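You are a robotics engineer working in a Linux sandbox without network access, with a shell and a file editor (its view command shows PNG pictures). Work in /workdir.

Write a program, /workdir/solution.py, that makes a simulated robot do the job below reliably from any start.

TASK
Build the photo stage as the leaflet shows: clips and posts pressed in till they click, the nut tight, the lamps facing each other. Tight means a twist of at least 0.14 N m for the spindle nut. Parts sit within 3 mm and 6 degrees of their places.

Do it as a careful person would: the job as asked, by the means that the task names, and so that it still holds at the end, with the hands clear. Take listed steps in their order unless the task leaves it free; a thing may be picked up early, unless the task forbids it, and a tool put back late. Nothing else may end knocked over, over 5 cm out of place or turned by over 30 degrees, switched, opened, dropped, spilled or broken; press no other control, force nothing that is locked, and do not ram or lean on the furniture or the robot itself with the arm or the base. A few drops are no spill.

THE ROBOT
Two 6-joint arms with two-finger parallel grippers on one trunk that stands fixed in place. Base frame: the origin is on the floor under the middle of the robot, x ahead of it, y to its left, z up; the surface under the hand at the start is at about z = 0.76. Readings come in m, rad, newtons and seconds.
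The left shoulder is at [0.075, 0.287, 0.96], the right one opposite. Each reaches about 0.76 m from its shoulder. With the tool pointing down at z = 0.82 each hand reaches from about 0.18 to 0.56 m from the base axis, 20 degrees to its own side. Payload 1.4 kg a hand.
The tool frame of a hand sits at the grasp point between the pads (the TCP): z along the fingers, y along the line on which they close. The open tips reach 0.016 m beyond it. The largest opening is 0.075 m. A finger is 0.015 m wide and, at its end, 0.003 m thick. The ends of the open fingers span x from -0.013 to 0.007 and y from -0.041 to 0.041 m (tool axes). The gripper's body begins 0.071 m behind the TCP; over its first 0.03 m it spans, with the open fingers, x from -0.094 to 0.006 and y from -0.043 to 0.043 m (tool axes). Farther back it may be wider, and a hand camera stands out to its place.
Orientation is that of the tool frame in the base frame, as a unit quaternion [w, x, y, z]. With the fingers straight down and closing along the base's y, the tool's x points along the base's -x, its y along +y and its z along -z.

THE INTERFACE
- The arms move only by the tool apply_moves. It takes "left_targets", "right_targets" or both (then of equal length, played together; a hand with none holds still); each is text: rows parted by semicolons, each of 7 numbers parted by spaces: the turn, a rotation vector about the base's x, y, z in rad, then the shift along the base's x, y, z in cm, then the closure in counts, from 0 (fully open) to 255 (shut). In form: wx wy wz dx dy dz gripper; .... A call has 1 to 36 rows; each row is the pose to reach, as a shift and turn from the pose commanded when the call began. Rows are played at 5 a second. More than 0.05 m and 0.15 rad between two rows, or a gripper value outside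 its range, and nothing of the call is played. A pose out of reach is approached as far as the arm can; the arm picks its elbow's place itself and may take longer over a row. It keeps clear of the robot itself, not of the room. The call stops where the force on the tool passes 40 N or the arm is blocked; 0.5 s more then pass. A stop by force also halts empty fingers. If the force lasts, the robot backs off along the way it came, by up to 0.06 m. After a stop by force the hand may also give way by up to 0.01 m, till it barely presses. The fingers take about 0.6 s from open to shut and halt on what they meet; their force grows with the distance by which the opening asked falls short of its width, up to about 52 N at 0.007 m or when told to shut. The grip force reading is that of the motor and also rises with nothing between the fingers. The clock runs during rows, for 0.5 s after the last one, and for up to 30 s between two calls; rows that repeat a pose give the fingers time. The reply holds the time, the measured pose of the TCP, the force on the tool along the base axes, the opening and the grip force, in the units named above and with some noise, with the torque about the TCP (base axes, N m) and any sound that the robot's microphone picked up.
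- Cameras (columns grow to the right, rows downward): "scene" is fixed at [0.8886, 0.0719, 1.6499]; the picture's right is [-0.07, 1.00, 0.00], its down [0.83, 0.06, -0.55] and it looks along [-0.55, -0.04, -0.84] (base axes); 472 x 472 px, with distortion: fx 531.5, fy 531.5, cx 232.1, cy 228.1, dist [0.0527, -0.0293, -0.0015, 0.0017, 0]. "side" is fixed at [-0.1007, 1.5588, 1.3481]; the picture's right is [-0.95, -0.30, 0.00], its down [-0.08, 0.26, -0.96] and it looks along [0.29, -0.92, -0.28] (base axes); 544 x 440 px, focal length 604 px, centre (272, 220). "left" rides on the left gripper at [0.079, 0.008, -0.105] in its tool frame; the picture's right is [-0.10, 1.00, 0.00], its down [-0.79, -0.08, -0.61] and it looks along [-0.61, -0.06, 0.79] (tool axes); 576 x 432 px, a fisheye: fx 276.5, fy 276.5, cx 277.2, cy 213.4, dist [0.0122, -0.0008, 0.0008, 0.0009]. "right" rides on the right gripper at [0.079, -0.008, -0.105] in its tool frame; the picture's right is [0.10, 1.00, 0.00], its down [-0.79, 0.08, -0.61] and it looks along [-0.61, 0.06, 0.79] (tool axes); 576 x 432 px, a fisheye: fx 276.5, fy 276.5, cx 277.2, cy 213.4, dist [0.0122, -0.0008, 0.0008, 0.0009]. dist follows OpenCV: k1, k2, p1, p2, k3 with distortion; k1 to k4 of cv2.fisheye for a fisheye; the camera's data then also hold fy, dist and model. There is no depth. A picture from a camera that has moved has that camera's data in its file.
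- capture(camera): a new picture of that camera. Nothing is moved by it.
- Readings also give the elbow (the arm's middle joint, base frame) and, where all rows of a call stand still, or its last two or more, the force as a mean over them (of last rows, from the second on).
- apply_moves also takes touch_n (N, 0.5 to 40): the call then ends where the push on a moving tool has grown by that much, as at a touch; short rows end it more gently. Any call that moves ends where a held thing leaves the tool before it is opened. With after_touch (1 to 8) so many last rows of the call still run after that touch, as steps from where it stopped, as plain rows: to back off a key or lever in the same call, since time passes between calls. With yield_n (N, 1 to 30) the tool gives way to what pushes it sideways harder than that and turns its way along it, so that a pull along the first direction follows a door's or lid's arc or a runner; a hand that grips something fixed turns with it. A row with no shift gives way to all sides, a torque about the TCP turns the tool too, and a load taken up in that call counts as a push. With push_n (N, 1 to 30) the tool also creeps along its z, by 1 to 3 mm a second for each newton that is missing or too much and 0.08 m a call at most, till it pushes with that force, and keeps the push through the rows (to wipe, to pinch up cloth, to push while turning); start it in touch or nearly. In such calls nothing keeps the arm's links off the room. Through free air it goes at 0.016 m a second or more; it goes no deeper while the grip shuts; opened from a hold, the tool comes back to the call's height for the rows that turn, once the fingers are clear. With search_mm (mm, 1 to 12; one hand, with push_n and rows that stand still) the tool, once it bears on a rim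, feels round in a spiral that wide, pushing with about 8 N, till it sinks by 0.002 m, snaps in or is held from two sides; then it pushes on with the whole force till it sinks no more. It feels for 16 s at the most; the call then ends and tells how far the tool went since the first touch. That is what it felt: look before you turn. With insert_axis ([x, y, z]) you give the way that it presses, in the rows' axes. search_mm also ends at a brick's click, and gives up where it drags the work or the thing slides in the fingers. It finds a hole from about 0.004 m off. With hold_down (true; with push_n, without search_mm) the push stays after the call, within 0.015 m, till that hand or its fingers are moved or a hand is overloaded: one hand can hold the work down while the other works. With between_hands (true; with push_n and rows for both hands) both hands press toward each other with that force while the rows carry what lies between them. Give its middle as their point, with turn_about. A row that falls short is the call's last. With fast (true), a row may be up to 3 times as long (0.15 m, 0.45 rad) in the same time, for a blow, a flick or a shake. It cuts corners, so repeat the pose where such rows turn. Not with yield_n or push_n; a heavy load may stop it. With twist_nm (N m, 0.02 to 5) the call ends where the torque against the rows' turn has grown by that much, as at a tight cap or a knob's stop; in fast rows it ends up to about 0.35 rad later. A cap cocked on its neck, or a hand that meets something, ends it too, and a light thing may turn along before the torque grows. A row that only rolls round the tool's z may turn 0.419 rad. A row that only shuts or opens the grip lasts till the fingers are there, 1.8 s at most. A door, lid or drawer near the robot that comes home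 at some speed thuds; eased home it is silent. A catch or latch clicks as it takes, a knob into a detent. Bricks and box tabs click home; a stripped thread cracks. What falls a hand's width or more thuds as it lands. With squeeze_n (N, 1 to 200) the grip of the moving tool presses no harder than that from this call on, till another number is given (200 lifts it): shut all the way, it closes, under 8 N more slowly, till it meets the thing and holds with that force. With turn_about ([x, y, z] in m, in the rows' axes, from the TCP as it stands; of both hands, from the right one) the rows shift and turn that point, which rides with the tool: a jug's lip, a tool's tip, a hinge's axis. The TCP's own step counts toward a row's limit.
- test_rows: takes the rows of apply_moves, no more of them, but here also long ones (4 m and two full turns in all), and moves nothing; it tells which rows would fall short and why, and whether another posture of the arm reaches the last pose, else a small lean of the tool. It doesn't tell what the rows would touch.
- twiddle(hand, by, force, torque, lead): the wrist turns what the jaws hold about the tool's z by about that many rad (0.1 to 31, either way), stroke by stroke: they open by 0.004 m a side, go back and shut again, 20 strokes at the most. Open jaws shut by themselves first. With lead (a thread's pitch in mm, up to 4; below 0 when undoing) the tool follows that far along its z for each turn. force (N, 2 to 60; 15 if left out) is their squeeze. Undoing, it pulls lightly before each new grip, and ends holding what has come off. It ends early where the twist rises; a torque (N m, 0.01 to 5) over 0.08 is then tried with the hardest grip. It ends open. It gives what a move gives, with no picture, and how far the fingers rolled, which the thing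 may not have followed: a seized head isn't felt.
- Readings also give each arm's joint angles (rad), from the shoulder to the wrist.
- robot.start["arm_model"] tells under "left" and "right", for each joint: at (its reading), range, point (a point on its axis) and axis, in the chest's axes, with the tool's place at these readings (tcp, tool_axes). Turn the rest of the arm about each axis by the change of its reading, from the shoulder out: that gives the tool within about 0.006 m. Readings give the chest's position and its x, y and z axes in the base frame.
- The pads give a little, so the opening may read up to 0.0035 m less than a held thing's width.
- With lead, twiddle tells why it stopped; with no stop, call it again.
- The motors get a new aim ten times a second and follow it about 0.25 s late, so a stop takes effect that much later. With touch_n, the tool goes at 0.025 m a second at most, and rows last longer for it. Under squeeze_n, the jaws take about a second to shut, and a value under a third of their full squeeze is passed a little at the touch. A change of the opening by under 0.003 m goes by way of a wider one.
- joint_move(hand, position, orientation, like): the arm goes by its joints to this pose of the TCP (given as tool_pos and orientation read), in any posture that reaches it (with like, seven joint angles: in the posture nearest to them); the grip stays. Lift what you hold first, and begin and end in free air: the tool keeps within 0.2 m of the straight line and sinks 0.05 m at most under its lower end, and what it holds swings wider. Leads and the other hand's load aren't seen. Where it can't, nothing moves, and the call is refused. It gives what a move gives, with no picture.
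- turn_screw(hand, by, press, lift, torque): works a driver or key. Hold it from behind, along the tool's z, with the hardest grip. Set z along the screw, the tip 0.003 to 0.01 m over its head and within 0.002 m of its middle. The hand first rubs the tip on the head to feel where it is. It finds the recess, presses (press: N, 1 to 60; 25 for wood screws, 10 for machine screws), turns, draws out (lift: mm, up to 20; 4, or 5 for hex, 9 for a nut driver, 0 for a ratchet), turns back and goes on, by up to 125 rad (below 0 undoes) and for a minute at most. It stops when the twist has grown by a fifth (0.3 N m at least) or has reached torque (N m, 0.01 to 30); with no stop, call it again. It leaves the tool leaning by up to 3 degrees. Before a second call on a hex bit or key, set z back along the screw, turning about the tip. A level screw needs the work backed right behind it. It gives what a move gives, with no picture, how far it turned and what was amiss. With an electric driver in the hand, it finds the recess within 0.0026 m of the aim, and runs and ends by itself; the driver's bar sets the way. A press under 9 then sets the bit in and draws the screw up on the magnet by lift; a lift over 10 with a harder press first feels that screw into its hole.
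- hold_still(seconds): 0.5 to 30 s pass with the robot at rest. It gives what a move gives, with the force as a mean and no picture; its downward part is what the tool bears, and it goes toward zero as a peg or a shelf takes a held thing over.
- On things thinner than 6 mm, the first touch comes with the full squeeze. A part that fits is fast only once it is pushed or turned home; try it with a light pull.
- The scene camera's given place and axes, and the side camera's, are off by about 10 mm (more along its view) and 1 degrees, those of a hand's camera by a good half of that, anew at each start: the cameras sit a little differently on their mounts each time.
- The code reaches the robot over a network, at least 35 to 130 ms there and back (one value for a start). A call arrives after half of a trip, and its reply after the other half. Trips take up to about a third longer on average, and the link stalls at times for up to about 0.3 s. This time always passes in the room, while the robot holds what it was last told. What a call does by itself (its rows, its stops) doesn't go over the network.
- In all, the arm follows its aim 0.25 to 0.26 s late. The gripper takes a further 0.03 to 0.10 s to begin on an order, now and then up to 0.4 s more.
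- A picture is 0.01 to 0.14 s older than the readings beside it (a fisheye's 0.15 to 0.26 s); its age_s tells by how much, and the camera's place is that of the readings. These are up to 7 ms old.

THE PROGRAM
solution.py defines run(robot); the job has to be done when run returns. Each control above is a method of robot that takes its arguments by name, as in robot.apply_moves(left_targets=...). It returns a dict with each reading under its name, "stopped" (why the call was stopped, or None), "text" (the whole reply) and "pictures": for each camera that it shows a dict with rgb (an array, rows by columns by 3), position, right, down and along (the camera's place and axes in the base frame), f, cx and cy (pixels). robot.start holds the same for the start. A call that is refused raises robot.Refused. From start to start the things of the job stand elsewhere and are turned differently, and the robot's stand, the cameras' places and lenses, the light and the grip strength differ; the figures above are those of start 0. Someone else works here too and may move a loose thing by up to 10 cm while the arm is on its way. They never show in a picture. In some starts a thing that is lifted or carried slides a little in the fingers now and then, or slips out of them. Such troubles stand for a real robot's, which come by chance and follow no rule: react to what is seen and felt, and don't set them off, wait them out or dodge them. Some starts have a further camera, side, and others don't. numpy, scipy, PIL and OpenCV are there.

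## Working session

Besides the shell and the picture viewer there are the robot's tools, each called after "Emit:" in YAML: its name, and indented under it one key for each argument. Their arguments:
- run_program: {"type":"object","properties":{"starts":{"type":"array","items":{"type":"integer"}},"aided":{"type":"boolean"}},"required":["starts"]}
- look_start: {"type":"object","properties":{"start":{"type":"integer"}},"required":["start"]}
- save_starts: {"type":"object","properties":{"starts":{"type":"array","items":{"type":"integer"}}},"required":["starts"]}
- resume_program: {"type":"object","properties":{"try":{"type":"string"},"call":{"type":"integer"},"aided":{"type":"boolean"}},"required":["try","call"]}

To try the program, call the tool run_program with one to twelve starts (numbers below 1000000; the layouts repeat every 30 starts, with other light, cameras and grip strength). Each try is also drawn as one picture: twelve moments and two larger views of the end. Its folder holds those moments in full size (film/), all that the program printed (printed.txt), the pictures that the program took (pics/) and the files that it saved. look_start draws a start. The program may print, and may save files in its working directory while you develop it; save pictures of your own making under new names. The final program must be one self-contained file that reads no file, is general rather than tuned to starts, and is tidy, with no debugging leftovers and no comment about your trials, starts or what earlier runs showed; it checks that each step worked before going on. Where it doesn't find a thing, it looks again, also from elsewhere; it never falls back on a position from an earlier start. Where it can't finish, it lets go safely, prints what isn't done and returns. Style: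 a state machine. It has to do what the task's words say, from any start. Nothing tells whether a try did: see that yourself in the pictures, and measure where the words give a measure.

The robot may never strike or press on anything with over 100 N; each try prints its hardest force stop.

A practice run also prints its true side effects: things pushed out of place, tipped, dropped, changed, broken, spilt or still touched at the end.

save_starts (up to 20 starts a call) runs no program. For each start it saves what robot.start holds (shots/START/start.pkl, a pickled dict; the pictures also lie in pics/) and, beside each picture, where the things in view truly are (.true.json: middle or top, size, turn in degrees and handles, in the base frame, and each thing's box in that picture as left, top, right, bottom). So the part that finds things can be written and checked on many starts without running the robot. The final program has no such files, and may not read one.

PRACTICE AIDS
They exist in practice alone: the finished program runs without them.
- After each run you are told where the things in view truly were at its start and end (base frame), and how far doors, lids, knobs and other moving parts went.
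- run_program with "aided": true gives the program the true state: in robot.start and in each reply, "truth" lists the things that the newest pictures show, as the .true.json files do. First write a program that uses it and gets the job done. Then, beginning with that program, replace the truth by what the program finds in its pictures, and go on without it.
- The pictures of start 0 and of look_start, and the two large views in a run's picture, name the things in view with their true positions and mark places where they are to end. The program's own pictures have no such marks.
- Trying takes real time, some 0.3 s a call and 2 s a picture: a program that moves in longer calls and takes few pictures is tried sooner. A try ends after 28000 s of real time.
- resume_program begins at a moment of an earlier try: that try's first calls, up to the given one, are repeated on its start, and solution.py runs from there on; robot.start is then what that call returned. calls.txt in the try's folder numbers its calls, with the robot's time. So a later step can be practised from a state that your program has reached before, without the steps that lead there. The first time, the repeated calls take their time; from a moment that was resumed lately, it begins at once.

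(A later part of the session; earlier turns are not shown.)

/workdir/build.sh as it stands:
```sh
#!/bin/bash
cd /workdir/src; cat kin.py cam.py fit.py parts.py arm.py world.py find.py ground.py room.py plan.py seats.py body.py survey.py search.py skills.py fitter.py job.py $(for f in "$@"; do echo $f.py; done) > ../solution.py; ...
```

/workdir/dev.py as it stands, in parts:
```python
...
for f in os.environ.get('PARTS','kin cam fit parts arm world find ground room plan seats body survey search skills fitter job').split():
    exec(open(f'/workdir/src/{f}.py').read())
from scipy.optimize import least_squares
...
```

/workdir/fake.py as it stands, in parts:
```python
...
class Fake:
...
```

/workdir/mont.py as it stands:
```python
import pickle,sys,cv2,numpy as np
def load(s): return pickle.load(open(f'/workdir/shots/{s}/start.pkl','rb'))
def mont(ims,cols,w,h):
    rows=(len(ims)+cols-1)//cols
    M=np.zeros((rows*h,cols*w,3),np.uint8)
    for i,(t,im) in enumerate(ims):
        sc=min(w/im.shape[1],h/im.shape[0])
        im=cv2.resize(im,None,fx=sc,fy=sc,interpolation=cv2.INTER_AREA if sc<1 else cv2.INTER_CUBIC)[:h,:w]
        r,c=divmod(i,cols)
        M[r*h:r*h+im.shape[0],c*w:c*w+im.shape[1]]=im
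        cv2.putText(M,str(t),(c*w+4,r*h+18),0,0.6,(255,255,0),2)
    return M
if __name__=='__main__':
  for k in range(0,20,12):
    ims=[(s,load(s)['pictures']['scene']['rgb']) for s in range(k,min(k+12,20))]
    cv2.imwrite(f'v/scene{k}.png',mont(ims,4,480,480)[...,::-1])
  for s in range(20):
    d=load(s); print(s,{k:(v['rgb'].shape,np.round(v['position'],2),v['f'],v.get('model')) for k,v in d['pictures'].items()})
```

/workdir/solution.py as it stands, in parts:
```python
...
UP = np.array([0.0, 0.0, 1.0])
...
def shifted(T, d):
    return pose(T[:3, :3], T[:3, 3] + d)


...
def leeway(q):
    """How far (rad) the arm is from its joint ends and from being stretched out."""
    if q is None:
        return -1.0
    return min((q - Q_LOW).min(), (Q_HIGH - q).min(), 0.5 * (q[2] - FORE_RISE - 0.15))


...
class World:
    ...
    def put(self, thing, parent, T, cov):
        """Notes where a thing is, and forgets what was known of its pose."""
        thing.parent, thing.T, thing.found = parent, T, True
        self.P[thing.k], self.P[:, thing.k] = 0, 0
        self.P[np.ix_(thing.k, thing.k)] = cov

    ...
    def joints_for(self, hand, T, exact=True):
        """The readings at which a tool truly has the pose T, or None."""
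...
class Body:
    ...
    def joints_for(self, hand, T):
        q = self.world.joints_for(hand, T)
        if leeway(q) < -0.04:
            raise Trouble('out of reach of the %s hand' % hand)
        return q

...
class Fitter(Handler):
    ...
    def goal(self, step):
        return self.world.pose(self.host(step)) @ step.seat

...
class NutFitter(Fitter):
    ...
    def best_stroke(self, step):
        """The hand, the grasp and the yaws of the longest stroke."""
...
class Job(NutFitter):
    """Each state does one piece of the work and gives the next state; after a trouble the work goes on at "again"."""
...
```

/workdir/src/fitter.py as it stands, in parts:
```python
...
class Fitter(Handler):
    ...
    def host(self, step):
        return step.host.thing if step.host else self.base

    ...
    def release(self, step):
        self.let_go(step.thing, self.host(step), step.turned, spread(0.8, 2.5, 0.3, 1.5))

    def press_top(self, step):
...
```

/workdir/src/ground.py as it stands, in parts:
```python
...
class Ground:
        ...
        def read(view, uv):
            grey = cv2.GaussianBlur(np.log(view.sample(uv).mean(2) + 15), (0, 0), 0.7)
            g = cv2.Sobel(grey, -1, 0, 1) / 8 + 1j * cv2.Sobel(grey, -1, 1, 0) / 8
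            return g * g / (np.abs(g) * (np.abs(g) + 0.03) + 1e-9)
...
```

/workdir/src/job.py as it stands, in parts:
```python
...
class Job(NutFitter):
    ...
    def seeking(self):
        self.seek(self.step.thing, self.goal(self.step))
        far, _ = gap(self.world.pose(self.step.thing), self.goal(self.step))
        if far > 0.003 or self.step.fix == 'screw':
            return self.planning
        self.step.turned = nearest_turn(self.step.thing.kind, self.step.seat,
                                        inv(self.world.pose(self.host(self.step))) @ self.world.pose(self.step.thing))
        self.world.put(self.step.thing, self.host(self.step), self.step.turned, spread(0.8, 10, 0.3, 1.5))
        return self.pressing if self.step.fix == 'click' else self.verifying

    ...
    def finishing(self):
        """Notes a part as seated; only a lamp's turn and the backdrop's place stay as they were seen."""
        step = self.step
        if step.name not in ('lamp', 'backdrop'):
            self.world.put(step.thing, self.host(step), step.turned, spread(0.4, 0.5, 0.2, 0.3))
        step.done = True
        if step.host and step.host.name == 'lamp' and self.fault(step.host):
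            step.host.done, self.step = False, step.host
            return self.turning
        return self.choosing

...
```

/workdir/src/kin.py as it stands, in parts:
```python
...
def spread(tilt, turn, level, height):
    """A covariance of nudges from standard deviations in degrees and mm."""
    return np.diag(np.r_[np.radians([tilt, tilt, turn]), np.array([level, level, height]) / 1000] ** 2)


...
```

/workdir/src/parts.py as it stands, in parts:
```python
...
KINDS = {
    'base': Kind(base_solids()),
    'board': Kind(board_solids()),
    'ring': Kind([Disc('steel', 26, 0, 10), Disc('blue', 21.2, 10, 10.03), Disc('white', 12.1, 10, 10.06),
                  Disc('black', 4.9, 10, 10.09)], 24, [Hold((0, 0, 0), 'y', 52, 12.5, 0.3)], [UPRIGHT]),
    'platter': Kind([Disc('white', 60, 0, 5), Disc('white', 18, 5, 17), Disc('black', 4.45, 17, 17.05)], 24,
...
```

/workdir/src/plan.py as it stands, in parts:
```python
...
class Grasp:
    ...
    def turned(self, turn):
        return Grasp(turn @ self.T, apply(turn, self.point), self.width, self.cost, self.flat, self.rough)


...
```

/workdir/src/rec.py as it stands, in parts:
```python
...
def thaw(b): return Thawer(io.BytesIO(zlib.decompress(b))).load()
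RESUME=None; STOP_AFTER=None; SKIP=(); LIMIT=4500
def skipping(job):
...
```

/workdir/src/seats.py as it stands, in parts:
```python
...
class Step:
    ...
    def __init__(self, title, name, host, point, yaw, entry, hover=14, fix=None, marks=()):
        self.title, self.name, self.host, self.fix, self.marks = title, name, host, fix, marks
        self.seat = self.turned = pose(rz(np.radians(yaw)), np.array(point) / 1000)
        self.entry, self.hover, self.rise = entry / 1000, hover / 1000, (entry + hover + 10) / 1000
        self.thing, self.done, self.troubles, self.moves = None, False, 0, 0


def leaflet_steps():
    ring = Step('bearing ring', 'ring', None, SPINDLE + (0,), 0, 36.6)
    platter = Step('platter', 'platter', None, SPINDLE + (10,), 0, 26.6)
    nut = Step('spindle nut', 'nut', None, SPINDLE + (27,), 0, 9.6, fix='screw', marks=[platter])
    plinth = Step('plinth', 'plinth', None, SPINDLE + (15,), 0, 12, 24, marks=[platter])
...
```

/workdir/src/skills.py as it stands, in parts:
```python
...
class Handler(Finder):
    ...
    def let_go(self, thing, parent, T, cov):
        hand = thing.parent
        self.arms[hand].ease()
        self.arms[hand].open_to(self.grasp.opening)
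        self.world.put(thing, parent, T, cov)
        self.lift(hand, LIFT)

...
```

```bash
cd /workdir && python - <<'EOF'
def sub(f,a,b):
    s=open(f).read(); assert s.count(a)==1,(f,a,s.count(a)); open(f,'w').write(s.replace(a,b))
sub('src/fitter.py',"""        self.let_go(step.thing, self.host(step), step.turned, spread(0.8, 2.5, 0.3, 1.5))
""","""        self.let_go(step.thing, self.host(step), step.place, spread(0.8, 2.5, 0.3, 1.5))
""")
sub('src/seats.py',"""        self.thing, self.done, self.troubles, self.moves = None, False, 0, 0
""","""        self.thing, self.done, self.troubles, self.moves = None, False, 0, 0

    @property
    def place(self):
        \"\"\"The pose of the seated part; a round one counts as not turned.\"\"\"
        return self.seat if KINDS[self.name].round else self.turned
""")
sub('src/job.py',"self.host(self.step), self.step.turned, spread(0.8, 10","self.host(self.step), self.step.place, spread(0.8, 10")
sub('src/job.py',"self.host(step), step.turned, spread(0.4","self.host(step), step.place, spread(0.4")
EOF
./build.sh rec; export OMP_NUM_THREADS=1; for s in 22 24; do (timeout 570 python -u fake.py $s > /tmp/f$s.txt 2>&1 &) ; done; sleep 5; while pgrep -f fake.py >/dev/null; do sleep 3; done; cat /tmp/f22.txt /tmp/f24.txt
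```

```text
bearing ring 225; platter 273; spindle nut: out of reach of the left hand
spindle nut: out of reach of the left hand
spindle nut: out of reach of the left hand
spindle nut: out of reach of the left hand
spindle nut: out of reach of the left hand
spindle nut: out of reach of the left hand
spindle nut: out of reach of the left hand
spindle nut: out of reach of the left hand
spindle nut: out of reach of the left hand
SKIPPED spindle nut
SKIPPED plinth
left clip 450; right clip 504; left post 556; right post 595; left lamp 654; right lamp 704; orange filter 764; blue filter 820; backdrop 909; undone ['spindle nut', 'plinth'] calls 553 t 923 wall 344
robot time 923 pictures 90 cpu 344
bearing ring 0.0; platter 0.0; spindle nut 9.2; plinth 259.8; left clip 0.0; right clip 0.0; left post 0.0; right post 0.0; left lamp 0.0; right lamp 0.0; orange filter 0.0; blue filter 0.0; backdrop 0.0; bearing ring: no way to bring the bearing ring to its place
bearing ring: no way to bring the bearing ring to its place
bearing ring: no way to bring the bearing ring to its place
bearing ring: no way to bring the bearing ring to its place
bearing ring: no way to bring the bearing ring to its place
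bearing ring: no way to bring the bearing ring to its place
bearing ring: no way to bring the bearing ring to its place
bearing ring: no way to bring the bearing ring to its place
bearing ring: no way to bring the bearing ring to its place
SKIPPED bearing ring
SKIPPED platter
SKIPPED spindle nut
SKIPPED plinth
left clip 190; right clip 232; left post 284; right post 333; left lamp 393; right lamp 465; orange filter 524; blue filter 596; backdrop 672; undone ['bearing ring', 'platter', 'spindle nut', 'plinth'] calls 406 t 686 wall 257
robot time 686 pictures 66 cpu 257
bearing ring 215.6; platter 279.0; spindle nut 260.8; plinth 156.6; left clip 0.0; right clip 0.0; left post 0.0; right post 0.0; left lamp 0.0; right lamp 0.0; orange filter 0.0; blue filter 0.0; backdrop 0.0; 
```

```bash
cd /workdir && awk '/== seating spindle/{c++} c==1' /tmp/f22/trace.txt | grep -v match | head -60 | cut -c1-250; cat p1.py
```

```text
171 291 == seating spindle nut wall 211 cpu 207
175 296     look left pic 40
175 296   [173] sight (spindle nut,(left)) -> None | off deg [-1.1 -1.4 -0. ] mm [ 2.  -4.7 31.2]
177 303   [176] watch (right,spindle nut) -> True 
180 306   [177] aim_at (spindle nut,(0,0),0.001) -> 0.0006043 | off deg [-0.9 -1.8 -0. ] mm [ 4.1 -2.4 26.4]
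182 307     look left pic 41
184 308     look right pic 42
184 308   [180] sight (spindle nut,(left,right)) -> None | off deg [-1.1 -2.1 -0. ] mm [ 4.2 -2.5 26.4]
191 316   [184] aim_at (spindle nut,(0,0),0.0004) -> 0.0004523 | off deg [-0.9 -2.2 -0. ] mm [ 4.3 -2.1 26.4]
192 319   [191] dip (left,0.02177,[ 0.003  -0.0001  0.0174]) -> True | off deg [-0.  -0.4 -0. ] mm [ 0.2 -0.1  8.9] strain [0.   0.09 0.   0.   0.   0.  ]
193 321     [192] push (left,[ 0.003  -0.0001  0.0174],3,0.002,1.2,9) -> True | off deg [-0.1 -0.5 -0. ] mm [ 0.9 -0.1  9.7] strain [0.   1.01 0.98 0.   0.   0.  ]
195 328     [194] park (right) -> None 
198 334     [197] dip (left,-0.009,[ 0.003  -0.0001  0.0174]) -> True | off deg [-0.4  0.1  0. ] mm [-0.3  0.1  8.2] strain [ 0.   -0.75  0.    0.    0.    0.  ]
198 334   [192] start_thread (spindle nut) -> True | off deg [-0.4  0.1  0. ] mm [-0.3  0.1  8.2]
198 334 [171] insert (spindle nut) -> None | off deg [-0.4  0.1  0. ] mm [-0.3  0.1  8.2]
201 337 == tightening spindle nut wall 217 cpu 213
201 337   [201] best_stroke (spindle nut) -> (left,[-0.0029  0.      0.0203],[ 1.2   1.15  1.1  ... -1.95 -2.   -2.05]) 
201 337   [201] park (right) -> None 
201 337 [201] tighten (spindle nut) RAISED Trouble('out of reach of the left hand')
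201 337 TROUBLE out of reach of the left hand
201 337 == retreating spindle nut wall 218 cpu 213
203 342 [202] dip (left,-0.045) -> True | off deg [0. 0. 0.] mm [0. 0. 0.] strain [0. 0. 0. 0. 0. 0.]
203 342 == tightening spindle nut wall 218 cpu 213
203 342   [203] best_stroke (spindle nut) -> (left,[-0.0029  0.      0.0203],[ 1.2   1.15  1.1  ... -1.95 -2.   -2.05]) 
203 342   [203] park (right) -> None 
203 342 [203] tighten (spindle nut) RAISED Trouble('out of reach of the left hand')
203 342 TROUBLE out of reach of the left hand
203 342 == retreating spindle nut wall 218 cpu 214
204 343 == tightening spindle nut wall 218 cpu 214
204 343   [204] best_stroke (spindle nut) -> (left,[-0.0029  0.      0.0203],[ 1.2   1.15  1.1  ... -1.95 -2.   -2.05]) 
204 343   [204] park (right) -> None 
204 343 [204] tighten (spindle nut) RAISED Trouble('out of reach of the left hand')
204 343 TROUBLE out of reach of the left hand
204 343 == retreating spindle nut wall 219 cpu 215
205 344 == tightening spindle nut wall 219 cpu 215
205 344   [205] best_stroke (spindle nut) -> (left,[-0.0029  0.      0.0203],[ 1.2   1.15  1.1  ... -1.95 -2.   -2.05]) 
205 344   [205] park (right) -> None 
205 344 [205] tighten (spindle nut) RAISED Trouble('out of reach of the left hand')
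205 344 TROUBLE out of reach of the left hand
205 344 == retreating spindle nut wall 220 cpu 215
205 344 == tightening spindle nut wall 220 cpu 215
205 344   [205] best_stroke (spindle nut) -> (left,[-0.0029  0.      0.0203],[ 1.2   1.15  1.1  ... -1.95 -2.   -2.05]) 
205 344   [205] park (right) -> None 
205 344 [205] tighten (spindle nut) RAISED Trouble('out of reach of the left hand')
205 344 TROUBLE out of reach of the left hand
205 344 == retreating spindle nut wall 220 cpu 216
205 344 == tightening spindle nut wall 220 cpu 216
205 344   [205] best_stroke (spindle nut) -> (left,[-0.0029  0.      0.0203],[ 1.2   1.15  1.1  ... -1.95 -2.   -2.05]) 
205 344   [205] park (right) -> None 
205 344 [205] tighten (spindle nut) RAISED Trouble('out of reach of the left hand')
205 344 TROUBLE out of reach of the left hand
205 344 == retreating spindle nut wall 221 cpu 217
205 344 == tightening spindle nut wall 221 cpu 217
205 344   [205] best_stroke (spindle nut) -> (left,[-0.0029  0.      0.0203],[ 1.2   1.15  1.1  ... -1.95 -2.   -2.05]) 
205 344   [205] park (right) -> None 
205 344 [205] tighten (spindle nut) RAISED Trouble('out of reach of the left hand')
205 344 TROUBLE out of reach of the left hand
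205 344 == retreating spindle nut wall 222 cpu 217
205 344 == tightening spindle nut wall 222 cpu 217
205 344   [205] best_stroke (spindle nut) -> (left,[-0.0029  0.      0.0203],[ 1.2   1.15  1.1  ... -1.95 -2.   -2.05]) 
"""planner on the true layouts"""
import os,time
os.environ['PARTS']='kin cam fit parts arm world find room plan seats'
from dev import *
import importlib.util
def truth(s):
    T={}
    for c in ['scene','left','right','side']:
        try: d=json.load(open(f'/workdir/shots/{s}/pics/000_{c}.true.json'))
        except: continue
        for t in d['things']: T[(t['name'],tuple(t['centre']))]=t
    return list(T.values())
KIND={'bearing ring':'ring','white platter':'platter','spindle nut':'nut','red plinth':'plinth','lamp post':'post','yellow card clip':'clip','lamp head':'lamp','orange filter':'orange','blue filter':'blue','green backdrop':'backdrop'}
def true_pose(t,k=0):
    n=KIND[t['name']];K=KINDS[n];yaw=np.radians(t['yaw'])
    if n=='clip' and t['tilt']>60:
        r=K.rests[2 if t['foot_top_z'][1]-t['foot_top_z'][0]>.0225 else 1]
        return pose(rz(yaw),t['centre'][:2]+[t['foot_top_z'][0]])@r
    return pose(rz(yaw),t['centre'][:2]+[max(t['foot_top_z'][0],BOARD if t['tilt']>3 else 0)])
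def make_world(s):
    class R: start=load(s)
    arms={h:Arm(R,h) for h in HANDS}; w=World(arms); tr=truth(s)
    b=[t for t in tr if t['name']=='stage base'][0]; base=w.add('base'); w.put(base,None,pose(rz(np.radians(b['yaw']+90)),b['centre'][:2]+[BASE_TOP]),spread(1,1,1,1))
    b=[t for t in tr if 'backdrop' in t['name']][0]; board=w.add('board'); w.put(board,None,pose(rz(np.radians(b['yaw'])),b['centre'][:2]+[BOARD])@pose(None,[-.055,-.293,0]),spread(1,1,1,1))
    for t in tr:
        if t['name'] in KIND: w.put(w.add(KIND[t['name']]),None,true_pose(t),spread(1,1,1,1))
    return w,base,board
def lean(o): return int(round(np.degrees(np.arccos(-(o.pose@o.grasp.T)[2,2]))))
if __name__=='__main__':
  for s in eval(sys.argv[1]):
    w,base,board=make_world(s); out=[]; t0=time.time()
    for st in leaflet_steps():
        c=[t for t in w.things if t.name==st.name and t.parent is None]; t1=time.time()
        if not c: out.append(st.name+' unseen'); st.thing=w.add(st.name); w.put(st.thing,st.host.thing if st.host else base,st.seat,spread(1,1,1,1)); continue
        host=st.host.thing if st.host else base; goal=w.pose(host)@st.seat
        th=st.thing=min(c,key=lambda t:np.linalg.norm(t.T[:3,3]-goal[:3,3])); g=None; txt=''
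        try:
            for i in range(6):
                p=Planner(w,th,board).plan(goal,st,g)
                if g is None: txt+=f'{p.take.hand[0].upper()}{lean(p.take)}'+'r'*p.take.grasp.rough+(f'({p.take.cost:.1f})' if p.take.cost>1.3 else '')
                if p.way=='seat': txt+=f'>{lean(p.then)}'+(f'({p.then.cost:.1f})' if p.then.cost>1.3 else ''); break
                if p.way=='board': txt+='_'; w.put(th,None,p.then.pose,spread(1,1,1,1)); g=None
                else: txt+='~'+p.then.hand[0].upper(); g=p.then.grasp; w.put(th,p.then.hand,inv(g.T),spread(1,1,1,1))
            else: txt+=' LOOP'
        except Trouble as e: txt+=' FAIL'
        out.append(st.name[:4]+':'+txt+('[%.0fs]'%(time.time()-t1) if time.time()-t1>8 else '')); w.put(th,host,st.seat,spread(1,1,1,1))
    print(s,' '.join(out),'%.0fs'%(time.time()-t0),flush=True)
```

```bash
cd /workdir && cat > sub.py <<'EOF'
def sub(f,a,b):
    f='/workdir/src/'+f+'.py'
    s=open(f).read(); assert s.count(a)==1,(f,a,s.count(a)); open(f,'w').write(s.replace(a,b))
EOF
python - <<'EOF'
from sub import sub
sub('fitter',"""            q = self.world.joints_for(hand, T, False)
            return leeway(q) > 0.07 and room""","""            q, over = (self.world.joints_for(hand, shifted(T, h * UP), False) for h in (0, 0.03))
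            return leeway(q) > 0.07 and leeway(over) > 0.01 and room""")
EOF
./build.sh; cat > n1.py <<'EOF'
import solution as Z,fake,numpy as np,sys
for s in range(30):
    f=fake.Fake(s); j=Z.Job(f); w=j.world
    for t,(n,T) in zip((j.base,j.board),f.things): w.put(t,None,T,Z.spread(1,1,1,1))
    for n,T in f.things[2:]:
        t=[t for t in j.things if t.name==n and not t.found]
        if t: w.put(t[0],None,T,Z.spread(1,1,1,1))
    for st in j.steps[:3]: w.put([t for t in j.things if t.name==st.name][0],j.base,st.seat,Z.spread(1,1,1,1))
    h,G,y=j.best_stroke(j.steps[2]); print(s,h,'lean %.0f'%np.degrees(np.arcsin(G[0,2])),'%.2f'%np.ptp(y),j.goal(j.steps[2])[:2,3].round(3))
EOF
OMP_NUM_THREADS=1 python n1.py
```

```text
0 left lean 8 3.85 [0.48 0.05]
1 left lean 2 4.05 [0.48 0.15]
2 left lean 2 3.95 [0.43 0.1 ]
3 left lean 20 2.75 [0.48 0.  ]
4 right lean 20 2.55 [ 0.495 -0.014]
5 left lean 2 3.95 [0.43 0.05]
6 left lean 2 3.95 [0.43 0.1 ]
7 left lean 2 3.95 [0.43 0.  ]
8 left lean 2 4.05 [0.48 0.2 ]
9 left lean 2 3.95 [0.43 0.15]
10 left lean 2 3.95 [0.43 0.15]
11 left lean 2 4.05 [0.48 0.1 ]
12 left lean 8 3.85 [0.48 0.05]
13 left lean 2 4.05 [0.38 0.05]
14 left lean 2 3.95 [0.43 0.05]
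15 left lean 2 3.95 [0.43 0.1 ]
16 left lean 2 4.05 [0.48 0.2 ]
17 left lean 2 4.05 [0.48 0.1 ]
18 left lean 8 3.85 [0.48 0.05]
19 left lean 2 3.95 [0.43 0.05]
20 left lean 2 4.05 [0.43 0.2 ]
21 left lean 2 4.05 [0.48 0.15]
22 left lean 14 2.85 [0.52  0.072]
23 left lean 2 3.95 [0.43 0.1 ]
24 left lean 26 1.25 [0.552 0.014]
25 left lean 2 4.05 [0.43 0.2 ]
26 left lean 2 4.05 [0.48 0.15]
27 left lean 2 3.95 [0.43 0.05]
28 left lean 2 3.95 [0.43 0.15]
29 left lean 2 4.05 [0.48 0.15]
```

```bash
cd /workdir && sed -i 's/LIMIT=4500/LIMIT=2400/' src/rec.py && ./build.sh rec && mkdir -p /tmp/dry1 && cp solution.py fake.py mont.py /tmp/dry1/ && cd /tmp/dry1 && export OMP_NUM_THREADS=1 && (nohup nice -n 19 bash -c 'for s in 3 4 5 8 9 13 17 18 25 26 0 2 6 7; do timeout 1200 python -u fake.py $s > /tmp/f$s.txt 2>&1; done' >/dev/null 2>&1 &)
```

```text
(no output)
```

Emit:
run_program:
  starts: [1,4,5,8,9,13,17,18,22,24,25,26]
  aided: true

```text
start 1: the program ran to its end; ended at 2447 s after 827 calls; force stops 0; side effects: none; picture: runs/011_start1/film.png
truly, at the start (base frame, m): stage base middle [0.492, 0.15, 0.795], turned -90.0 degrees; bearing ring middle [0.561, 0.36, 0.771], turned -34.0 degrees; white platter middle [0.291, 0.374, 0.774], turned -166.0 degrees; red plinth middle [0.266, 0.088, 0.782], turned 24.0 degrees; green backdrop middle [0.487, 0.443, 0.826], turned 0.0 degrees; lamp head middle [0.263, -0.041, 0.783], turned 124.0 degrees; orange filter middle [0.467, -0.111, 0.791], turned -90.0 degrees; lamp head middle [0.329, -0.149, 0.784], turned 89.0 degrees; blue filter middle [0.467, -0.047, 0.791], turned -90.0 degrees; spindle nut middle [0.263, 0.151, 0.77], turned -98.0 degrees; yellow card clip middle [0.585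, -0.102, 0.783], turned -172.0 degrees; yellow card clip middle [0.544, -0.136, 0.788], turned -90.0 degrees; lamp post middle [0.544, -0.022, 0.811], turned -90.0 degrees; lamp post middle [0.544, -0.058, 0.811], turned -90.0 degrees; grey kit board middle [0.432, 0.15, 0.771], turned -90.0 degrees; screw test block middle [0.58, -0.45, 0.77], turned -84.0 degrees
truly, at the end (base frame, m): stage base middle [0.492, 0.15, 0.795], turned -90.0 degrees; bearing ring middle [0.48, 0.151, 0.793], turned 146.0 degrees; white platter middle [0.48, 0.151, 0.806], turned 165.0 degrees; red plinth middle [0.48, 0.151, 0.819], turned 94.0 degrees; green backdrop middle [0.479, 0.512, 0.774], turned -3.0 degrees; lamp head middle [0.447, 0.25, 0.866], turned -90.0 degrees; orange filter middle [0.446, 0.237, 0.877], turned -90.0 degrees; lamp head middle [0.447, 0.05, 0.866], turned 88.0 degrees; blue filter middle [0.447, 0.063, 0.877], turned -92.0 degrees; spindle nut middle [0.48, 0.15, 0.821], turned -30.0 degrees; yellow card clip middle [0.558, 0.206, 0.794], turned -90.0 degrees; yellow card clip middle [0.558, 0.094, 0.794], turned -90.0 degrees; lamp post middle [0.447, 0.25, 0.818], turned -106.0 degrees; lamp post middle [0.447, 0.05, 0.818], turned -124.0 degrees; screw test block middle [0.58, -0.45, 0.77], turned -84.0 degrees; vernier calliper middle [0.519, 0.602, 0.763], turned -90.0 degrees
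truly, parts that move: calliper slide slides from 0 (shut) to 100 (open) mm: -0 at the start, -0 to -0 on the way, -0 at the end
bearing ring 417; platter 549; spindle nut 1246; plinth 1346; left clip 1520; right clip 1663; left post 1821; right post 1900; left lamp 2019; right lamp 2139; orange filter 2265; blue filter 2390; TIME
undone ['backdrop'] calls 827 t 2446 wall 6365

start 4: the simulator could not run this start; take another

start 5: the simulator could not run this start; take another

start 8: the simulator could not run this start; take another

start 9: the simulator could not run this start; take another

start 13: the simulator could not run this start; take another

start 17: the program ran to its end; ended at 2532 s after 849 calls; force stops 0; side effects: none; picture: runs/011_start17/film.png
truly, at the start (base frame, m): stage base middle [0.492, 0.1, 0.795], turned -90.0 degrees; bearing ring middle [0.619, 0.269, 0.765], turned 4.0 degrees; white platter middle [0.387, 0.305, 0.774], turned -90.0 degrees; red plinth middle [0.406, -0.219, 0.782], turned 130.0 degrees; green backdrop middle [0.487, 0.393, 0.826], turned 0.0 degrees; lamp head middle [0.348, 0.203, 0.784], turned -19.0 degrees; orange filter middle [0.467, -0.16, 0.791], turned -90.0 degrees; lamp head middle [0.274, 0.075, 0.784], turned -163.0 degrees; blue filter middle [0.467, -0.096, 0.791], turned -90.0 degrees; spindle nut middle [0.301, -0.133, 0.772], turned -89.0 degrees; yellow card clip middle [0.625, -0.07, 0.777], turned -163.0 degrees; yellow card clip middle [0.506, -0.173, 0.784], turned -180.0 degrees; lamp post middle [0.544, -0.072, 0.811], turned -90.0 degrees; lamp post middle [0.544, -0.108, 0.811], turned -90.0 degrees; grey kit board middle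 [0.432, 0.1, 0.771], turned -90.0 degrees; cross screwdriver middle [0.604, -0.285, 0.771], turned 3.0 degrees
truly, at the end (base frame, m): stage base middle [0.492, 0.1, 0.795], turned -90.0 degrees; bearing ring middle [0.48, 0.101, 0.793], turned -118.0 degrees; white platter middle [0.48, 0.1, 0.806], turned 150.0 degrees; red plinth middle [0.479, 0.1, 0.819], turned 176.0 degrees; green backdrop middle [0.487, 0.395, 0.826], turned 0.0 degrees; lamp head middle [0.447, 0.201, 0.866], turned -91.0 degrees; orange filter middle [0.467, -0.16, 0.791], turned -90.0 degrees; lamp head middle [0.447, 0.001, 0.866], turned 90.0 degrees; blue filter middle [0.467, -0.096, 0.791], turned -90.0 degrees; spindle nut middle [0.48, 0.101, 0.821], turned 36.0 degrees; yellow card clip middle [0.558, 0.044, 0.794], turned -90.0 degrees; yellow card clip middle [0.558, 0.156, 0.794], turned -90.0 degrees; lamp post middle [0.447, 0.201, 0.818], turned -150.0 degrees; lamp post middle [0.447, 0.001, 0.818], turned -94.0 degrees; vernier calliper middle [0.519, 0.552, 0.763], turned -90.0 degrees; screw test block middle [0.58, -0.5, 0.77], turned -84.0 degrees
truly, parts that move: calliper slide slides from 0 (shut) to 100 (open) mm: -0 at the start, -0 to -0 on the way, -0 at the end
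looking round: the left hand was stopped on its way
bearing ring 508; platter 628; spindle nut 1288; plinth 1407; left clip: the clip is not where it was
left clip 1741; right clip 1898; left post 2027; right post 2138; left lamp 2243; TIME
undone ['right lamp', 'orange filter', 'blue filter', 'backdrop'] calls 849 t 2532 wall 6513

start 18: the program ran to its end; ended at 2459 s after 936 calls; force stops 0; side effects: none; picture: runs/011_start18/film.png
truly, at the start (base frame, m): stage base middle [0.492, 0.05, 0.795], turned -90.0 degrees; bearing ring middle [0.595, 0.219, 0.77], turned -143.0 degrees; white platter middle [0.317, 0.184, 0.774], turned 88.0 degrees; red plinth middle [0.308, 0.014, 0.782], turned 3.0 degrees; green backdrop middle [0.487, 0.343, 0.826], turned 0.0 degrees; lamp head middle [0.251, -0.162, 0.778], turned 173.0 degrees; orange filter middle [0.467, -0.211, 0.791], turned -90.0 degrees; lamp head middle [0.361, -0.311, 0.778], turned -38.0 degrees; blue filter middle [0.467, -0.147, 0.791], turned -90.0 degrees; spindle nut middle [0.312, 0.087, 0.772], turned -27.0 degrees; yellow card clip middle [0.635, -0.222, 0.77], turned -85.0 degrees; yellow card clip middle [0.632, -0.121, 0.77], turned 79.0 degrees; lamp post middle [0.544, -0.122, 0.811], turned -90.0 degrees; lamp post middle [0.544, -0.158, 0.811], turned -90.0 degrees; grey kit board middle [0.432, 0.05, 0.771], turned -90.0 degrees; cross screwdriver middle [0.604, -0.335, 0.771], turned 3.0 degrees
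truly, at the end (base frame, m): stage base middle [0.492, 0.05, 0.795], turned -90.0 degrees; bearing ring middle [0.48, 0.05, 0.793], turned -165.0 degrees; white platter middle [0.48, 0.051, 0.806], turned 74.0 degrees; red plinth middle [0.308, 0.014, 0.782], turned 3.0 degrees; green backdrop middle [0.558, 0.058, 0.854], turned -90.0 degrees; lamp head middle [0.447, 0.15, 0.866], turned -90.0 degrees; orange filter middle [0.447, 0.137, 0.877], turned -91.0 degrees; lamp head middle [0.447, -0.05, 0.866], turned 89.0 degrees; blue filter middle [0.446, -0.036, 0.877], turned -91.0 degrees; spindle nut middle [0.294, 0.106, 0.772], turned 172.0 degrees; yellow card clip middle [0.558, 0.106, 0.794], turned -90.0 degrees; yellow card clip middle [0.558, -0.006, 0.794], turned 90.0 degrees; lamp post middle [0.447, 0.15, 0.818], turned -101.0 degrees; lamp post middle [0.447, -0.05, 0.818], turned -76.0 degrees; vernier calliper middle [0.519, 0.502, 0.763], turned -90.0 degrees; calliper slide middle [0.531, 0.549, 0.764], slid to -0.0 (shut 0.0, open 0.1)
truly, parts that move: calliper slide slides from 0 (shut) to 100 (open) mm: -0 at the start, -0 to -0 on the way, -0 at the end
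bearing ring 478; platter: the platter is not where it was
platter 634; spindle nut: the right hand was stopped on its way
spindle nut: the right hand was stopped on its way
spindle nut: the right hand was stopped on its way
spindle nut: the right hand was stopped on its way
spindle nut: the right hand was stopped on its way
spindle nut: the right hand was stopped on its way
spindle nut: the right hand was stopped on its way
spindle nut: the right hand was stopped on its way
spindle nut: the right hand was stopped on its way
spindle nut: the right hand was stopped on its way
spindle nut: the right hand was stopped on its way
spindle nut: the right hand was stopped on its way
spindle nut: the right hand was stopped on its way
SKIPPED spindle nut
SKIPPED plinth
left clip: the left hand did not get the clip
left clip 1390; right clip 1589; left post 1735; right post 1848; left lamp 1955; right lamp 2078; orange filter 2225; blue filter 2314; TIME
undone ['spindle nut', 'plinth', 'backdrop'] calls 932 t 2459 wall 5984

start 22: the program ran to its end; ended at 2447 s after 861 calls; force stops 0; side effects: none; picture: runs/011_start22/film.png
truly, at the start (base frame, m): stage base middle [0.532, 0.072, 0.795], turned -91.0 degrees; bearing ring middle [0.541, 0.257, 0.771], turned -110.0 degrees; white platter middle [0.353, 0.236, 0.774], turned -5.0 degrees; red plinth middle [0.431, -0.169, 0.782], turned 82.0 degrees; green backdrop middle [0.537, 0.343, 0.826], turned 0.0 degrees; lamp head middle [0.362, -0.092, 0.784], turned -25.0 degrees; orange filter middle [0.517, -0.211, 0.791], turned -90.0 degrees; lamp head middle [0.454, -0.291, 0.781], turned -137.0 degrees; blue filter middle [0.517, -0.147, 0.791], turned -90.0 degrees; spindle nut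 middle [0.343, -0.157, 0.772], turned -24.0 degrees; yellow card clip middle [0.657, -0.239, 0.777], turned 91.0 degrees; yellow card clip middle [0.666, -0.005, 0.777], turned 163.0 degrees; lamp post middle [0.594, -0.122, 0.811], turned -90.0 degrees; lamp post middle [0.594, -0.158, 0.811], turned -90.0 degrees; vernier calliper middle [0.569, 0.502, 0.763], turned -90.0 degrees; grey kit board middle [0.482, 0.05, 0.771], turned -90.0 degrees
truly, at the end (base frame, m): stage base middle [0.532, 0.072, 0.795], turned -91.0 degrees; bearing ring middle [0.52, 0.072, 0.793], turned -140.0 degrees; white platter middle [0.52, 0.072, 0.806], turned 124.0 degrees; red plinth middle [0.519, 0.072, 0.819], turned 170.0 degrees; green backdrop middle [0.537, 0.341, 0.826], turned 0.0 degrees; lamp head middle [0.489, 0.173, 0.866], turned -92.0 degrees; orange filter middle [0.488, 0.16, 0.877], turned -92.0 degrees; lamp head middle [0.485, -0.027, 0.866], turned 89.0 degrees; blue filter middle [0.484, -0.014, 0.877], turned -92.0 degrees; spindle nut middle [0.52, 0.072, 0.821], turned 66.0 degrees; yellow card clip middle [0.597, 0.015, 0.794], turned 89.0 degrees; yellow card clip middle [0.599, 0.126, 0.794], turned -91.0 degrees; lamp post middle [0.489, 0.173, 0.818], turned -48.0 degrees; lamp post middle [0.485, -0.027, 0.818], turned -64.0 degrees; vernier calliper middle [0.569, 0.502, 0.763], turned -90.0 degrees; calliper slide middle [0.581, 0.549, 0.764], slid to -0.0 (shut 0.0, open 0.1)
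truly, parts that move: calliper slide slides from 0 (shut) to 100 (open) mm: -0 at the start, -0 to -0 on the way, -0 at the end
bearing ring 342; platter 465; spindle nut 1193; plinth 1311; left clip 1547; right clip 1663; left post 1809; right post 1921; left lamp 2041; right lamp 2151; orange filter 2352; TIME
undone ['blue filter', 'backdrop'] calls 861 t 2447 wall 6504

start 24: the program ran to its end; ended at 2850 s after 939 calls; force stops 0; side effects: none; picture: runs/011_start24/film.png
truly, at the start (base frame, m): stage base middle [0.56, 0.006, 0.795], turned -135.0 degrees; bearing ring middle [0.744, 0.109, 0.771], turned -159.0 degrees; white platter middle [0.596, 0.288, 0.774], turned -133.0 degrees; red plinth middle [0.475, 0.146, 0.782], turned 50.0 degrees; green backdrop middle [0.764, 0.216, 0.826], turned -45.0 degrees; lamp head middle [0.378, 0.157, 0.782], turned -145.0 degrees; orange filter middle [0.358, -0.161, 0.791], turned -135.0 degrees; lamp head middle [0.243, -0.131, 0.784], turned -146.0 degrees; blue filter middle [0.403, -0.116, 0.791], turned -135.0 degrees; spindle nut middle [0.31, 0.096, 0.766], turned 75.0 degrees; yellow card clip middle [0.486, -0.235, 0.777], turned -179.0 degrees; yellow card clip middle [0.465, -0.304, 0.777], turned 80.0 degrees; lamp post middle [0.475, -0.153, 0.811], turned -135.0 degrees; lamp post middle [0.45, -0.178, 0.811], turned -135.0 degrees; left cross screw middle [0.221, -0.453, 0.777], turned -129.0 degrees; right cross screw middle [0.206, -0.471, 0.777], turned -129.0 degrees
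truly, at the end (base frame, m): stage base middle [0.565, 0.009, 0.795], turned -135.0 degrees; bearing ring middle [0.747, 0.111, 0.771], turned -159.0 degrees; white platter middle [0.599, 0.29, 0.774], turned -133.0 degrees; red plinth middle [0.478, 0.148, 0.782], turned 50.0 degrees; green backdrop middle [0.765, 0.217, 0.826], turned -45.0 degrees; lamp head middle [0.359, 0.057, 0.784], turned -144.0 degrees; orange filter middle [0.361, -0.16, 0.791], turned -135.0 degrees; lamp head middle [0.291, -0.01, 0.784], turned 137.0 degrees; blue filter middle [0.406, -0.115, 0.791], turned -135.0 degrees; spindle nut middle [0.31, 0.096, 0.766], turned 75.0 degrees; yellow card clip middle [0.572, -0.077, 0.794], turned -135.0 degrees; yellow card clip middle [0.651, 0.002, 0.794], turned 45.0 degrees; lamp post middle [0.462, -0.03, 0.818], turned -112.0 degrees; lamp post middle [0.604, 0.111, 0.818], turned -77.0 degrees; left cross screw middle [0.221, -0.453, 0.777], turned -129.0 degrees; tin lid middle [0.332, -0.615, 0.817], turned -135.0 degrees
bearing ring: no way to bring the bearing ring to its place
bearing ring: no way to bring the bearing ring to its place
bearing ring: no way to bring the bearing ring to its place
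bearing ring: no way to bring the bearing ring to its place
bearing ring: no way to bring the bearing ring to its place
bearing ring: no way to bring the bearing ring to its place
bearing ring: no way to bring the bearing ring to its place
bearing ring: no way to bring the bearing ring to its place
bearing ring: no way to bring the bearing ring to its place
SKIPPED bearing ring
SKIPPED platter
SKIPPED spindle nut
SKIPPED plinth
left clip 366; right clip 462; left post 602; right post 693; left lamp: the left hand did not get the lamp
left lamp: the left hand did not get the lamp
left lamp: the lamp is not where it was
left lamp: the lamp is not where it was
left lamp: the lamp is not where it was
left lamp: no way to bring the left lamp to its place
left lamp: no way to bring the left lamp to its place
left lamp: no way to bring the left lamp to its place
left lamp: no way to bring the left lamp to its place
SKIPPED left lamp
SKIPPED orange filter
right lamp: the lamp has left the right hand
right lamp: the right lamp does not go into its seat
right lamp: the right lamp does not go into its seat
TIME
undone ['bearing ring', 'platter', 'spindle nut', 'plinth', 'left lamp', 'right lamp', 'orange filter', 'blue filter', 'backdrop'] calls 939 t 2850 wall 6887

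start 25: the program ran to its end; ended at 1439 s after 480 calls; force stops 0; side effects: none; picture: runs/011_start25/film.png
truly, at the start (base frame, m): stage base middle [0.442, 0.2, 0.795], turned -90.0 degrees; bearing ring middle [0.564, 0.425, 0.768], turned 36.0 degrees; white platter middle [0.252, 0.44, 0.774], turned 100.0 degrees; red plinth middle [0.389, -0.144, 0.78], turned -31.0 degrees; green backdrop middle [0.437, 0.493, 0.826], turned 0.0 degrees; lamp head middle [0.216, -0.001, 0.783], turned -29.0 degrees; orange filter middle [0.417, -0.061, 0.791], turned -90.0 degrees; lamp head middle [0.248, -0.125, 0.783], turned 77.0 degrees; blue filter middle [0.417, 0.003, 0.791], turned -90.0 degrees; spindle nut middle [0.211, 0.206, 0.769], turned 3.0 degrees; yellow card clip middle [0.494, -0.046, 0.788], turned -90.0 degrees; yellow card clip middle [0.59, 0.095, 0.777], turned -20.0 degrees; lamp post middle [0.494, 0.028, 0.811], turned -90.0 degrees; lamp post middle [0.494, -0.008, 0.811], turned -90.0 degrees; grey kit board middle [0.382, 0.2, 0.771], turned -90.0 degrees; cross screwdriver middle [0.554, -0.185, 0.771], turned 3.0 degrees
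truly, at the end (base frame, m): stage base middle [0.442, 0.2, 0.795], turned -90.0 degrees; bearing ring middle [0.317, 0.002, 0.771], turned 35.0 degrees; white platter middle [0.252, 0.44, 0.774], turned 100.0 degrees; red plinth middle [0.389, -0.144, 0.78], turned -31.0 degrees; green backdrop middle [0.508, 0.203, 0.854], turned -90.0 degrees; lamp head middle [0.397, 0.1, 0.866], turned 91.0 degrees; orange filter middle [0.396, 0.287, 0.877], turned -89.0 degrees; lamp head middle [0.397, 0.3, 0.866], turned -89.0 degrees; blue filter middle [0.396, 0.113, 0.877], turned -89.0 degrees; spindle nut middle [0.21, 0.206, 0.769], turned 3.0 degrees; yellow card clip middle [0.508, 0.256, 0.794], turned -90.0 degrees; yellow card clip middle [0.508, 0.144, 0.794], turned -90.0 degrees; lamp post middle [0.397, 0.3, 0.818], turned 120.0 degrees; lamp post middle [0.397, 0.1, 0.818], turned -75.0 degrees; screw test block middle [0.53, -0.4, 0.77], turned -84.0 degrees; vernier calliper middle [0.468, 0.652, 0.763], turned -90.0 degrees
truly, parts that move: calliper slide slides from 0 (shut) to 100 (open) mm: -0 at the start, -0 to -0 on the way, -0 at the end
bearing ring: no way to bring the bearing ring to its place
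bearing ring: no way to bring the bearing ring to its place
bearing ring: no way to bring the bearing ring to its place
bearing ring: no way to bring the bearing ring to its place
bearing ring: no way to bring the bearing ring to its place
bearing ring: no way to bring the bearing ring to its place
bearing ring: no way to bring the bearing ring to its place
bearing ring: no way to bring the bearing ring to its place
bearing ring: no way to bring the bearing ring to its place
SKIPPED bearing ring
SKIPPED platter
SKIPPED spindle nut
SKIPPED plinth
left clip 402; right clip 543; left post 694; right post 806; left lamp 932; right lamp 1072; orange filter 1196; blue filter 1320; backdrop 1422; undone ['bearing ring', 'platter', 'spindle nut', 'plinth'] calls 480 t 1438 wall 3937

start 26: the program did not end by itself; ended at 179 s after 76 calls; force stops 0; side effects: none; picture: runs/011_start26/film.png
truly, at the start (base frame, m): stage base middle [0.492, 0.15, 0.795], turned -90.0 degrees; bearing ring middle [0.593, 0.341, 0.771], turned -123.0 degrees; white platter middle [0.387, 0.355, 0.774], turned -90.0 degrees; red plinth middle [0.257, -0.041, 0.78], turned -85.0 degrees; green backdrop middle [0.487, 0.443, 0.826], turned 0.0 degrees; lamp head middle [0.274, 0.256, 0.784], turned 70.0 degrees; orange filter middle [0.467, -0.111, 0.791], turned -90.0 degrees; lamp head middle [0.355, -0.001, 0.784], turned 74.0 degrees; blue filter middle [0.467, -0.047, 0.791], turned -90.0 degrees; spindle nut middle [0.254, 0.039, 0.766], turned -81.0 degrees; yellow card clip middle [0.631, 0.019, 0.772], turned 42.0 degrees; yellow card clip middle [0.619, -0.109, 0.777], turned -74.0 degrees; lamp post middle [0.544, -0.022, 0.811], turned -90.0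 degrees; lamp post middle [0.544, -0.058, 0.811], turned -90.0 degrees; grey kit board middle [0.432, 0.15, 0.771], turned -90.0 degrees; pry bar cover plate middle [0.641, 0.162, 0.768], turned -92.0 degrees
truly, at the end (base frame, m): stage base middle [0.492, 0.15, 0.795], turned -90.0 degrees; bearing ring middle [0.593, 0.341, 0.771], turned -123.0 degrees; white platter middle [0.387, 0.355, 0.774], turned -90.0 degrees; red plinth middle [0.257, -0.041, 0.78], turned -85.0 degrees; green backdrop middle [0.487, 0.443, 0.826], turned 0.0 degrees; lamp head middle [0.274, 0.256, 0.784], turned 70.0 degrees; orange filter middle [0.467, -0.111, 0.791], turned -90.0 degrees; lamp head middle [0.355, -0.001, 0.784], turned 74.0 degrees; blue filter middle [0.467, -0.047, 0.791], turned -90.0 degrees; spindle nut middle [0.254, 0.039, 0.766], turned -81.0 degrees; yellow card clip middle [0.631, 0.019, 0.772], turned 42.0 degrees; yellow card clip middle [0.619, -0.109, 0.777], turned -74.0 degrees; lamp post middle [0.544, -0.022, 0.811], turned -90.0 degrees; lamp post middle [0.544, -0.058, 0.811], turned -90.0 degrees; vernier calliper middle [0.519, 0.602, 0.763], turned -90.0 degrees; grey kit board middle [0.432, 0.15, 0.771], turned -90.0 degrees
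truly, parts that move: calliper slide slides from 0 (shut) to 100 (open) mm: -0 at the start, -0 to -0 on the way, -0 at the end
```

```bash
cd /workdir; ls runs; ls runs/011_start26 runs/011_start4 2>&1| head -40; cat runs/011_start26/printed.txt; tail -5 runs/011_start26/trace.txt; tail -3 runs/011_start26/calls.txt | cut -c1-200; free -m; for s in 3 4 5 8 9 13 17 18 25 26 0 2 6 7; do echo "--$s"; cat /tmp/f$s.txt | uniq -c | cut -c1-300; done
```

```text
002_start1
004_start0
005_start0
006_start2
006_start3
006_start7
006_start9
007_start2
007_start28
007_start7
007_start9
008_start2
008_start7
009_start14
009_start19
009_start2
009_start21
009_start28
009_start7
010_start7
011_start1
011_start13
011_start17
011_start18
011_start22
011_start24
011_start25
011_start26
011_start4
011_start5
011_start8
011_start9
runs/011_start26:
calls.txt
film
film.png
pics
printed.txt
solution.py
trace.txt

runs/011_start4:
pics
printed.txt
solution.py
trace.txt
73 174   look left pic 21
73 174     match base  q 0.90 n 380 s 0.71 [ 0.5 -0.3  0.3] [ 1.5  1.5 -0.5]
73 174   [73] park (right) -> None 
76 178   look left pic 22
76 178     match base  q 0.85 n 362 s 0.67 [-0.3 -0.1 -0.1] [ 0.2 -0.1  0.5]
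74 177.7 s apply_moves
75 178.5 s apply_moves
76 178.6 s capture
               total        used        free      shared  buff/cache   available
Mem:            3987         428        3500          13         318        3558
Swap:              0           0           0
--3
      1 bearing ring 191; platter 244; spindle nut 678; plinth 735; left clip 789; right clip 826; left post 880; right post 926; left lamp 1025; right lamp 1088; orange filter 1158; blue filter 1222; backdrop 1276; blue filter 1316; undone [] calls 813 t 1338 wall 352
      1 robot time 1338 pictures 96 cpu 352
      1 bearing ring 0.0; platter 0.0; spindle nut 0.0; plinth 0.0; left clip 0.0; right clip 0.0; left post 0.0; right post 0.0; left lamp 0.0; right lamp 0.0; orange filter 0.0; blue filter 0.0; backdrop 0.0; 
--4
--5
      1 bearing ring 195; platter: the left hand did not get the platter
      1 platter 267; spindle nut 676; plinth 732; left clip 858; right clip 915; left post 964; right post 1010; left lamp 1070; right lamp 1132; orange filter 1201; blue filter 1254; backdrop 1311; blue filter 1350; undone [] calls 814 t 1373 wall 1137
      1 robot time 1373 pictures 98 cpu 1137
      1 bearing ring 0.0; platter 0.0; spindle nut 0.0; plinth 0.0; left clip 0.0; right clip 0.0; left post 0.0; right post 0.0; left lamp 0.0; right lamp 0.0; orange filter 0.0; blue filter 0.0; backdrop 0.0; 
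--8
      1 bearing ring 186; platter 237; spindle nut 650; plinth 702; left clip 812; right clip 911; left post 967; right post 1014; left lamp 1079; right lamp 1145; orange filter 1206; blue filter 1264; backdrop 1317; undone [] calls 801 t 1336 wall 369
      1 robot time 1336 pictures 98 cpu 369
      1 bearing ring 0.0; platter 0.0; spindle nut 0.0; plinth 0.0; left clip 0.0; right clip 0.0; left post 0.0; right post 0.0; left lamp 0.0; right lamp 0.0; orange filter 0.0; blue filter 0.0; backdrop 0.0; 
--9
      1 bearing ring 216; platter 280; spindle nut 682; plinth 735; left clip 823; right clip 913; left post 970; right post 1025; left lamp 1092; right lamp 1143; orange filter 1211; blue filter 1270; backdrop 1332; undone [] calls 811 t 1351 wall 340
      1 robot time 1351 pictures 93 cpu 340
      1 bearing ring 0.0; platter 0.0; spindle nut 0.0; plinth 0.0; left clip 0.0; right clip 0.0; left post 0.0; right post 0.0; left lamp 0.0; right lamp 0.0; orange filter 0.0; blue filter 0.0; backdrop 0.0; 
--13
      1 bearing ring 232; platter 288; spindle nut 695; plinth 742; left clip 840; right clip 884; left post 944; right post 994; left lamp 1057; right lamp 1102; orange filter 1162; blue filter 1210; backdrop 1285; blue filter 1330; blue filter 1376; undone [] calls 820 t 1412 wall 406
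      1 robot time 1412 pictures 105 cpu 406
      1 bearing ring 0.0; platter 0.0; spindle nut 0.0; plinth 0.0; left clip 0.0; right clip 0.0; left post 0.0; right post 0.0; left lamp 0.0; right lamp 0.0; orange filter 0.0; blue filter 0.0; backdrop 0.0; 
--17
      1 bearing ring 209; platter 277; spindle nut 690; plinth 745; left clip 819; right clip 897; left post 950; right post 1002; left lamp 1096; right lamp 1166; orange filter 1235; blue filter 1285; backdrop 1333; undone [] calls 803 t 1354 wall 302
      1 robot time 1354 pictures 95 cpu 302
      1 bearing ring 0.0; platter 0.0; spindle nut 0.0; plinth 0.0; left clip 0.0; right clip 0.0; left post 0.0; right post 0.0; left lamp 0.0; right lamp 0.0; orange filter 0.0; blue filter 0.0; backdrop 0.0; 
--18
      1 bearing ring 194; platter 251; spindle nut 668; plinth 727; left clip 824; right clip 914; left post 971; right post 1016; left lamp 1076; right lamp 1133; orange filter 1197; blue filter 1250; backdrop 1301; undone [] calls 795 t 1328 wall 331
      1 robot time 1328 pictures 93 cpu 332
      1 bearing ring 0.0; platter 0.0; spindle nut 0.0; plinth 0.0; left clip 0.0; right clip 0.0; left post 0.0; right post 0.0; left lamp 0.0; right lamp 0.0; orange filter 0.0; blue filter 0.0; backdrop 0.0; 
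--25
      1 bearing ring 224; platter 267; spindle nut 670; plinth 724; left clip 770; right clip 833; left post 896; right post 1053; left lamp 1111; right lamp 1175; orange filter 1240; blue filter 1315; backdrop 1363; undone [] calls 842 t 1384 wall 274
      1 robot time 1384 pictures 97 cpu 274
      1 bearing ring 0.0; platter 0.0; spindle nut 0.0; plinth 0.0; left clip 0.0; right clip 0.0; left post 0.0; right post 0.0; left lamp 0.0; right lamp 0.0; orange filter 0.0; blue filter 0.0; backdrop 0.0; 
--26
      1 bearing ring 259; platter 317; spindle nut 723; plinth 775; left clip 892; right clip 937; left post 994; right post 1035; left lamp 1090; right lamp 1151; orange filter 1217; blue filter 1277; backdrop 1330; undone [] calls 813 t 1350 wall 339
      1 robot time 1350 pictures 103 cpu 339
      1 bearing ring 0.0; platter 0.0; spindle nut 0.0; plinth 0.0; left clip 0.0; right clip 0.0; left post 0.0; right post 0.0; left lamp 0.0; right lamp 0.0; orange filter 0.0; blue filter 0.0; backdrop 0.0; 
--0
      1 bearing ring 201; platter 268; spindle nut 692; plinth 738; left clip 830; right clip 877; left post 932; right post 972; left lamp 1032; right lamp 1093; orange filter 1159; blue filter 1210; backdrop 1263; undone [] calls 775 t 1291 wall 345
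      1 robot time 1291 pictures 91 cpu 345
      1 bearing ring 0.0; platter 0.0; spindle nut 0.0; plinth 0.0; left clip 0.0; right clip 0.0; left post 0.0; right post 0.0; left lamp 0.0; right lamp 0.0; orange filter 0.0; blue filter 0.0; backdrop 0.0; 
--2
      1 bearing ring 207; platter 270; spindle nut 689; plinth 736; left clip 786; right clip 835; left post 890; right post 942; left lamp 1016; right lamp 1080; orange filter 1145; blue filter 1193; backdrop 1248; blue filter 1287; blue filter 1303; undone [] calls 786 t 1314 wall 336
      1 robot time 1314 pictures 97 cpu 336
      1 bearing ring 0.0; platter 0.0; spindle nut 0.0; plinth 0.0; left clip 0.0; right clip 0.0; left post 0.0; right post 0.0; left lamp 0.0; right lamp 0.0; orange filter 0.0; blue filter 0.0; backdrop 0.0; 
--6
      1 bearing ring 234; platter 289; spindle nut 692; plinth 745; left clip 797; right clip 852; left post 905; right post 951; left lamp 1009; right lamp 1067; orange filter 1131; blue filter 1191; backdrop 1244; undone [] calls 767 t 1265 wall 318
      1 robot time 1265 pictures 95 cpu 318
      1 bearing ring 0.0; platter 0.0; spindle nut 0.0; plinth 0.0; left clip 0.0; right clip 0.0; left post 0.0; right post 0.0; left lamp 0.0; right lamp 0.0; orange filter 0.0; blue filter 0.0; backdrop 0.0; 
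--7
      1 bearing ring 242; platter 297; spindle nut 682; plinth 740; left clip 782; right clip 829; left post 887; right post 928; left lamp 992; right lamp 1065; orange filter 1128; blue filter 1176; backdrop 1250; blue filter 1291; right lamp 1327; right lamp 1363; undone [] calls 823 t 1370 wall 3
      1 robot time 1370 pictures 105 cpu 370
      1 bearing ring 0.0; platter 0.0; spindle nut 0.0; plinth 0.0; left clip 0.0; right clip 0.0; left post 0.0; right post 0.0; left lamp 0.0; right lamp 0.0; orange filter 0.0; blue filter 0.0; backdrop 0.0; 
```

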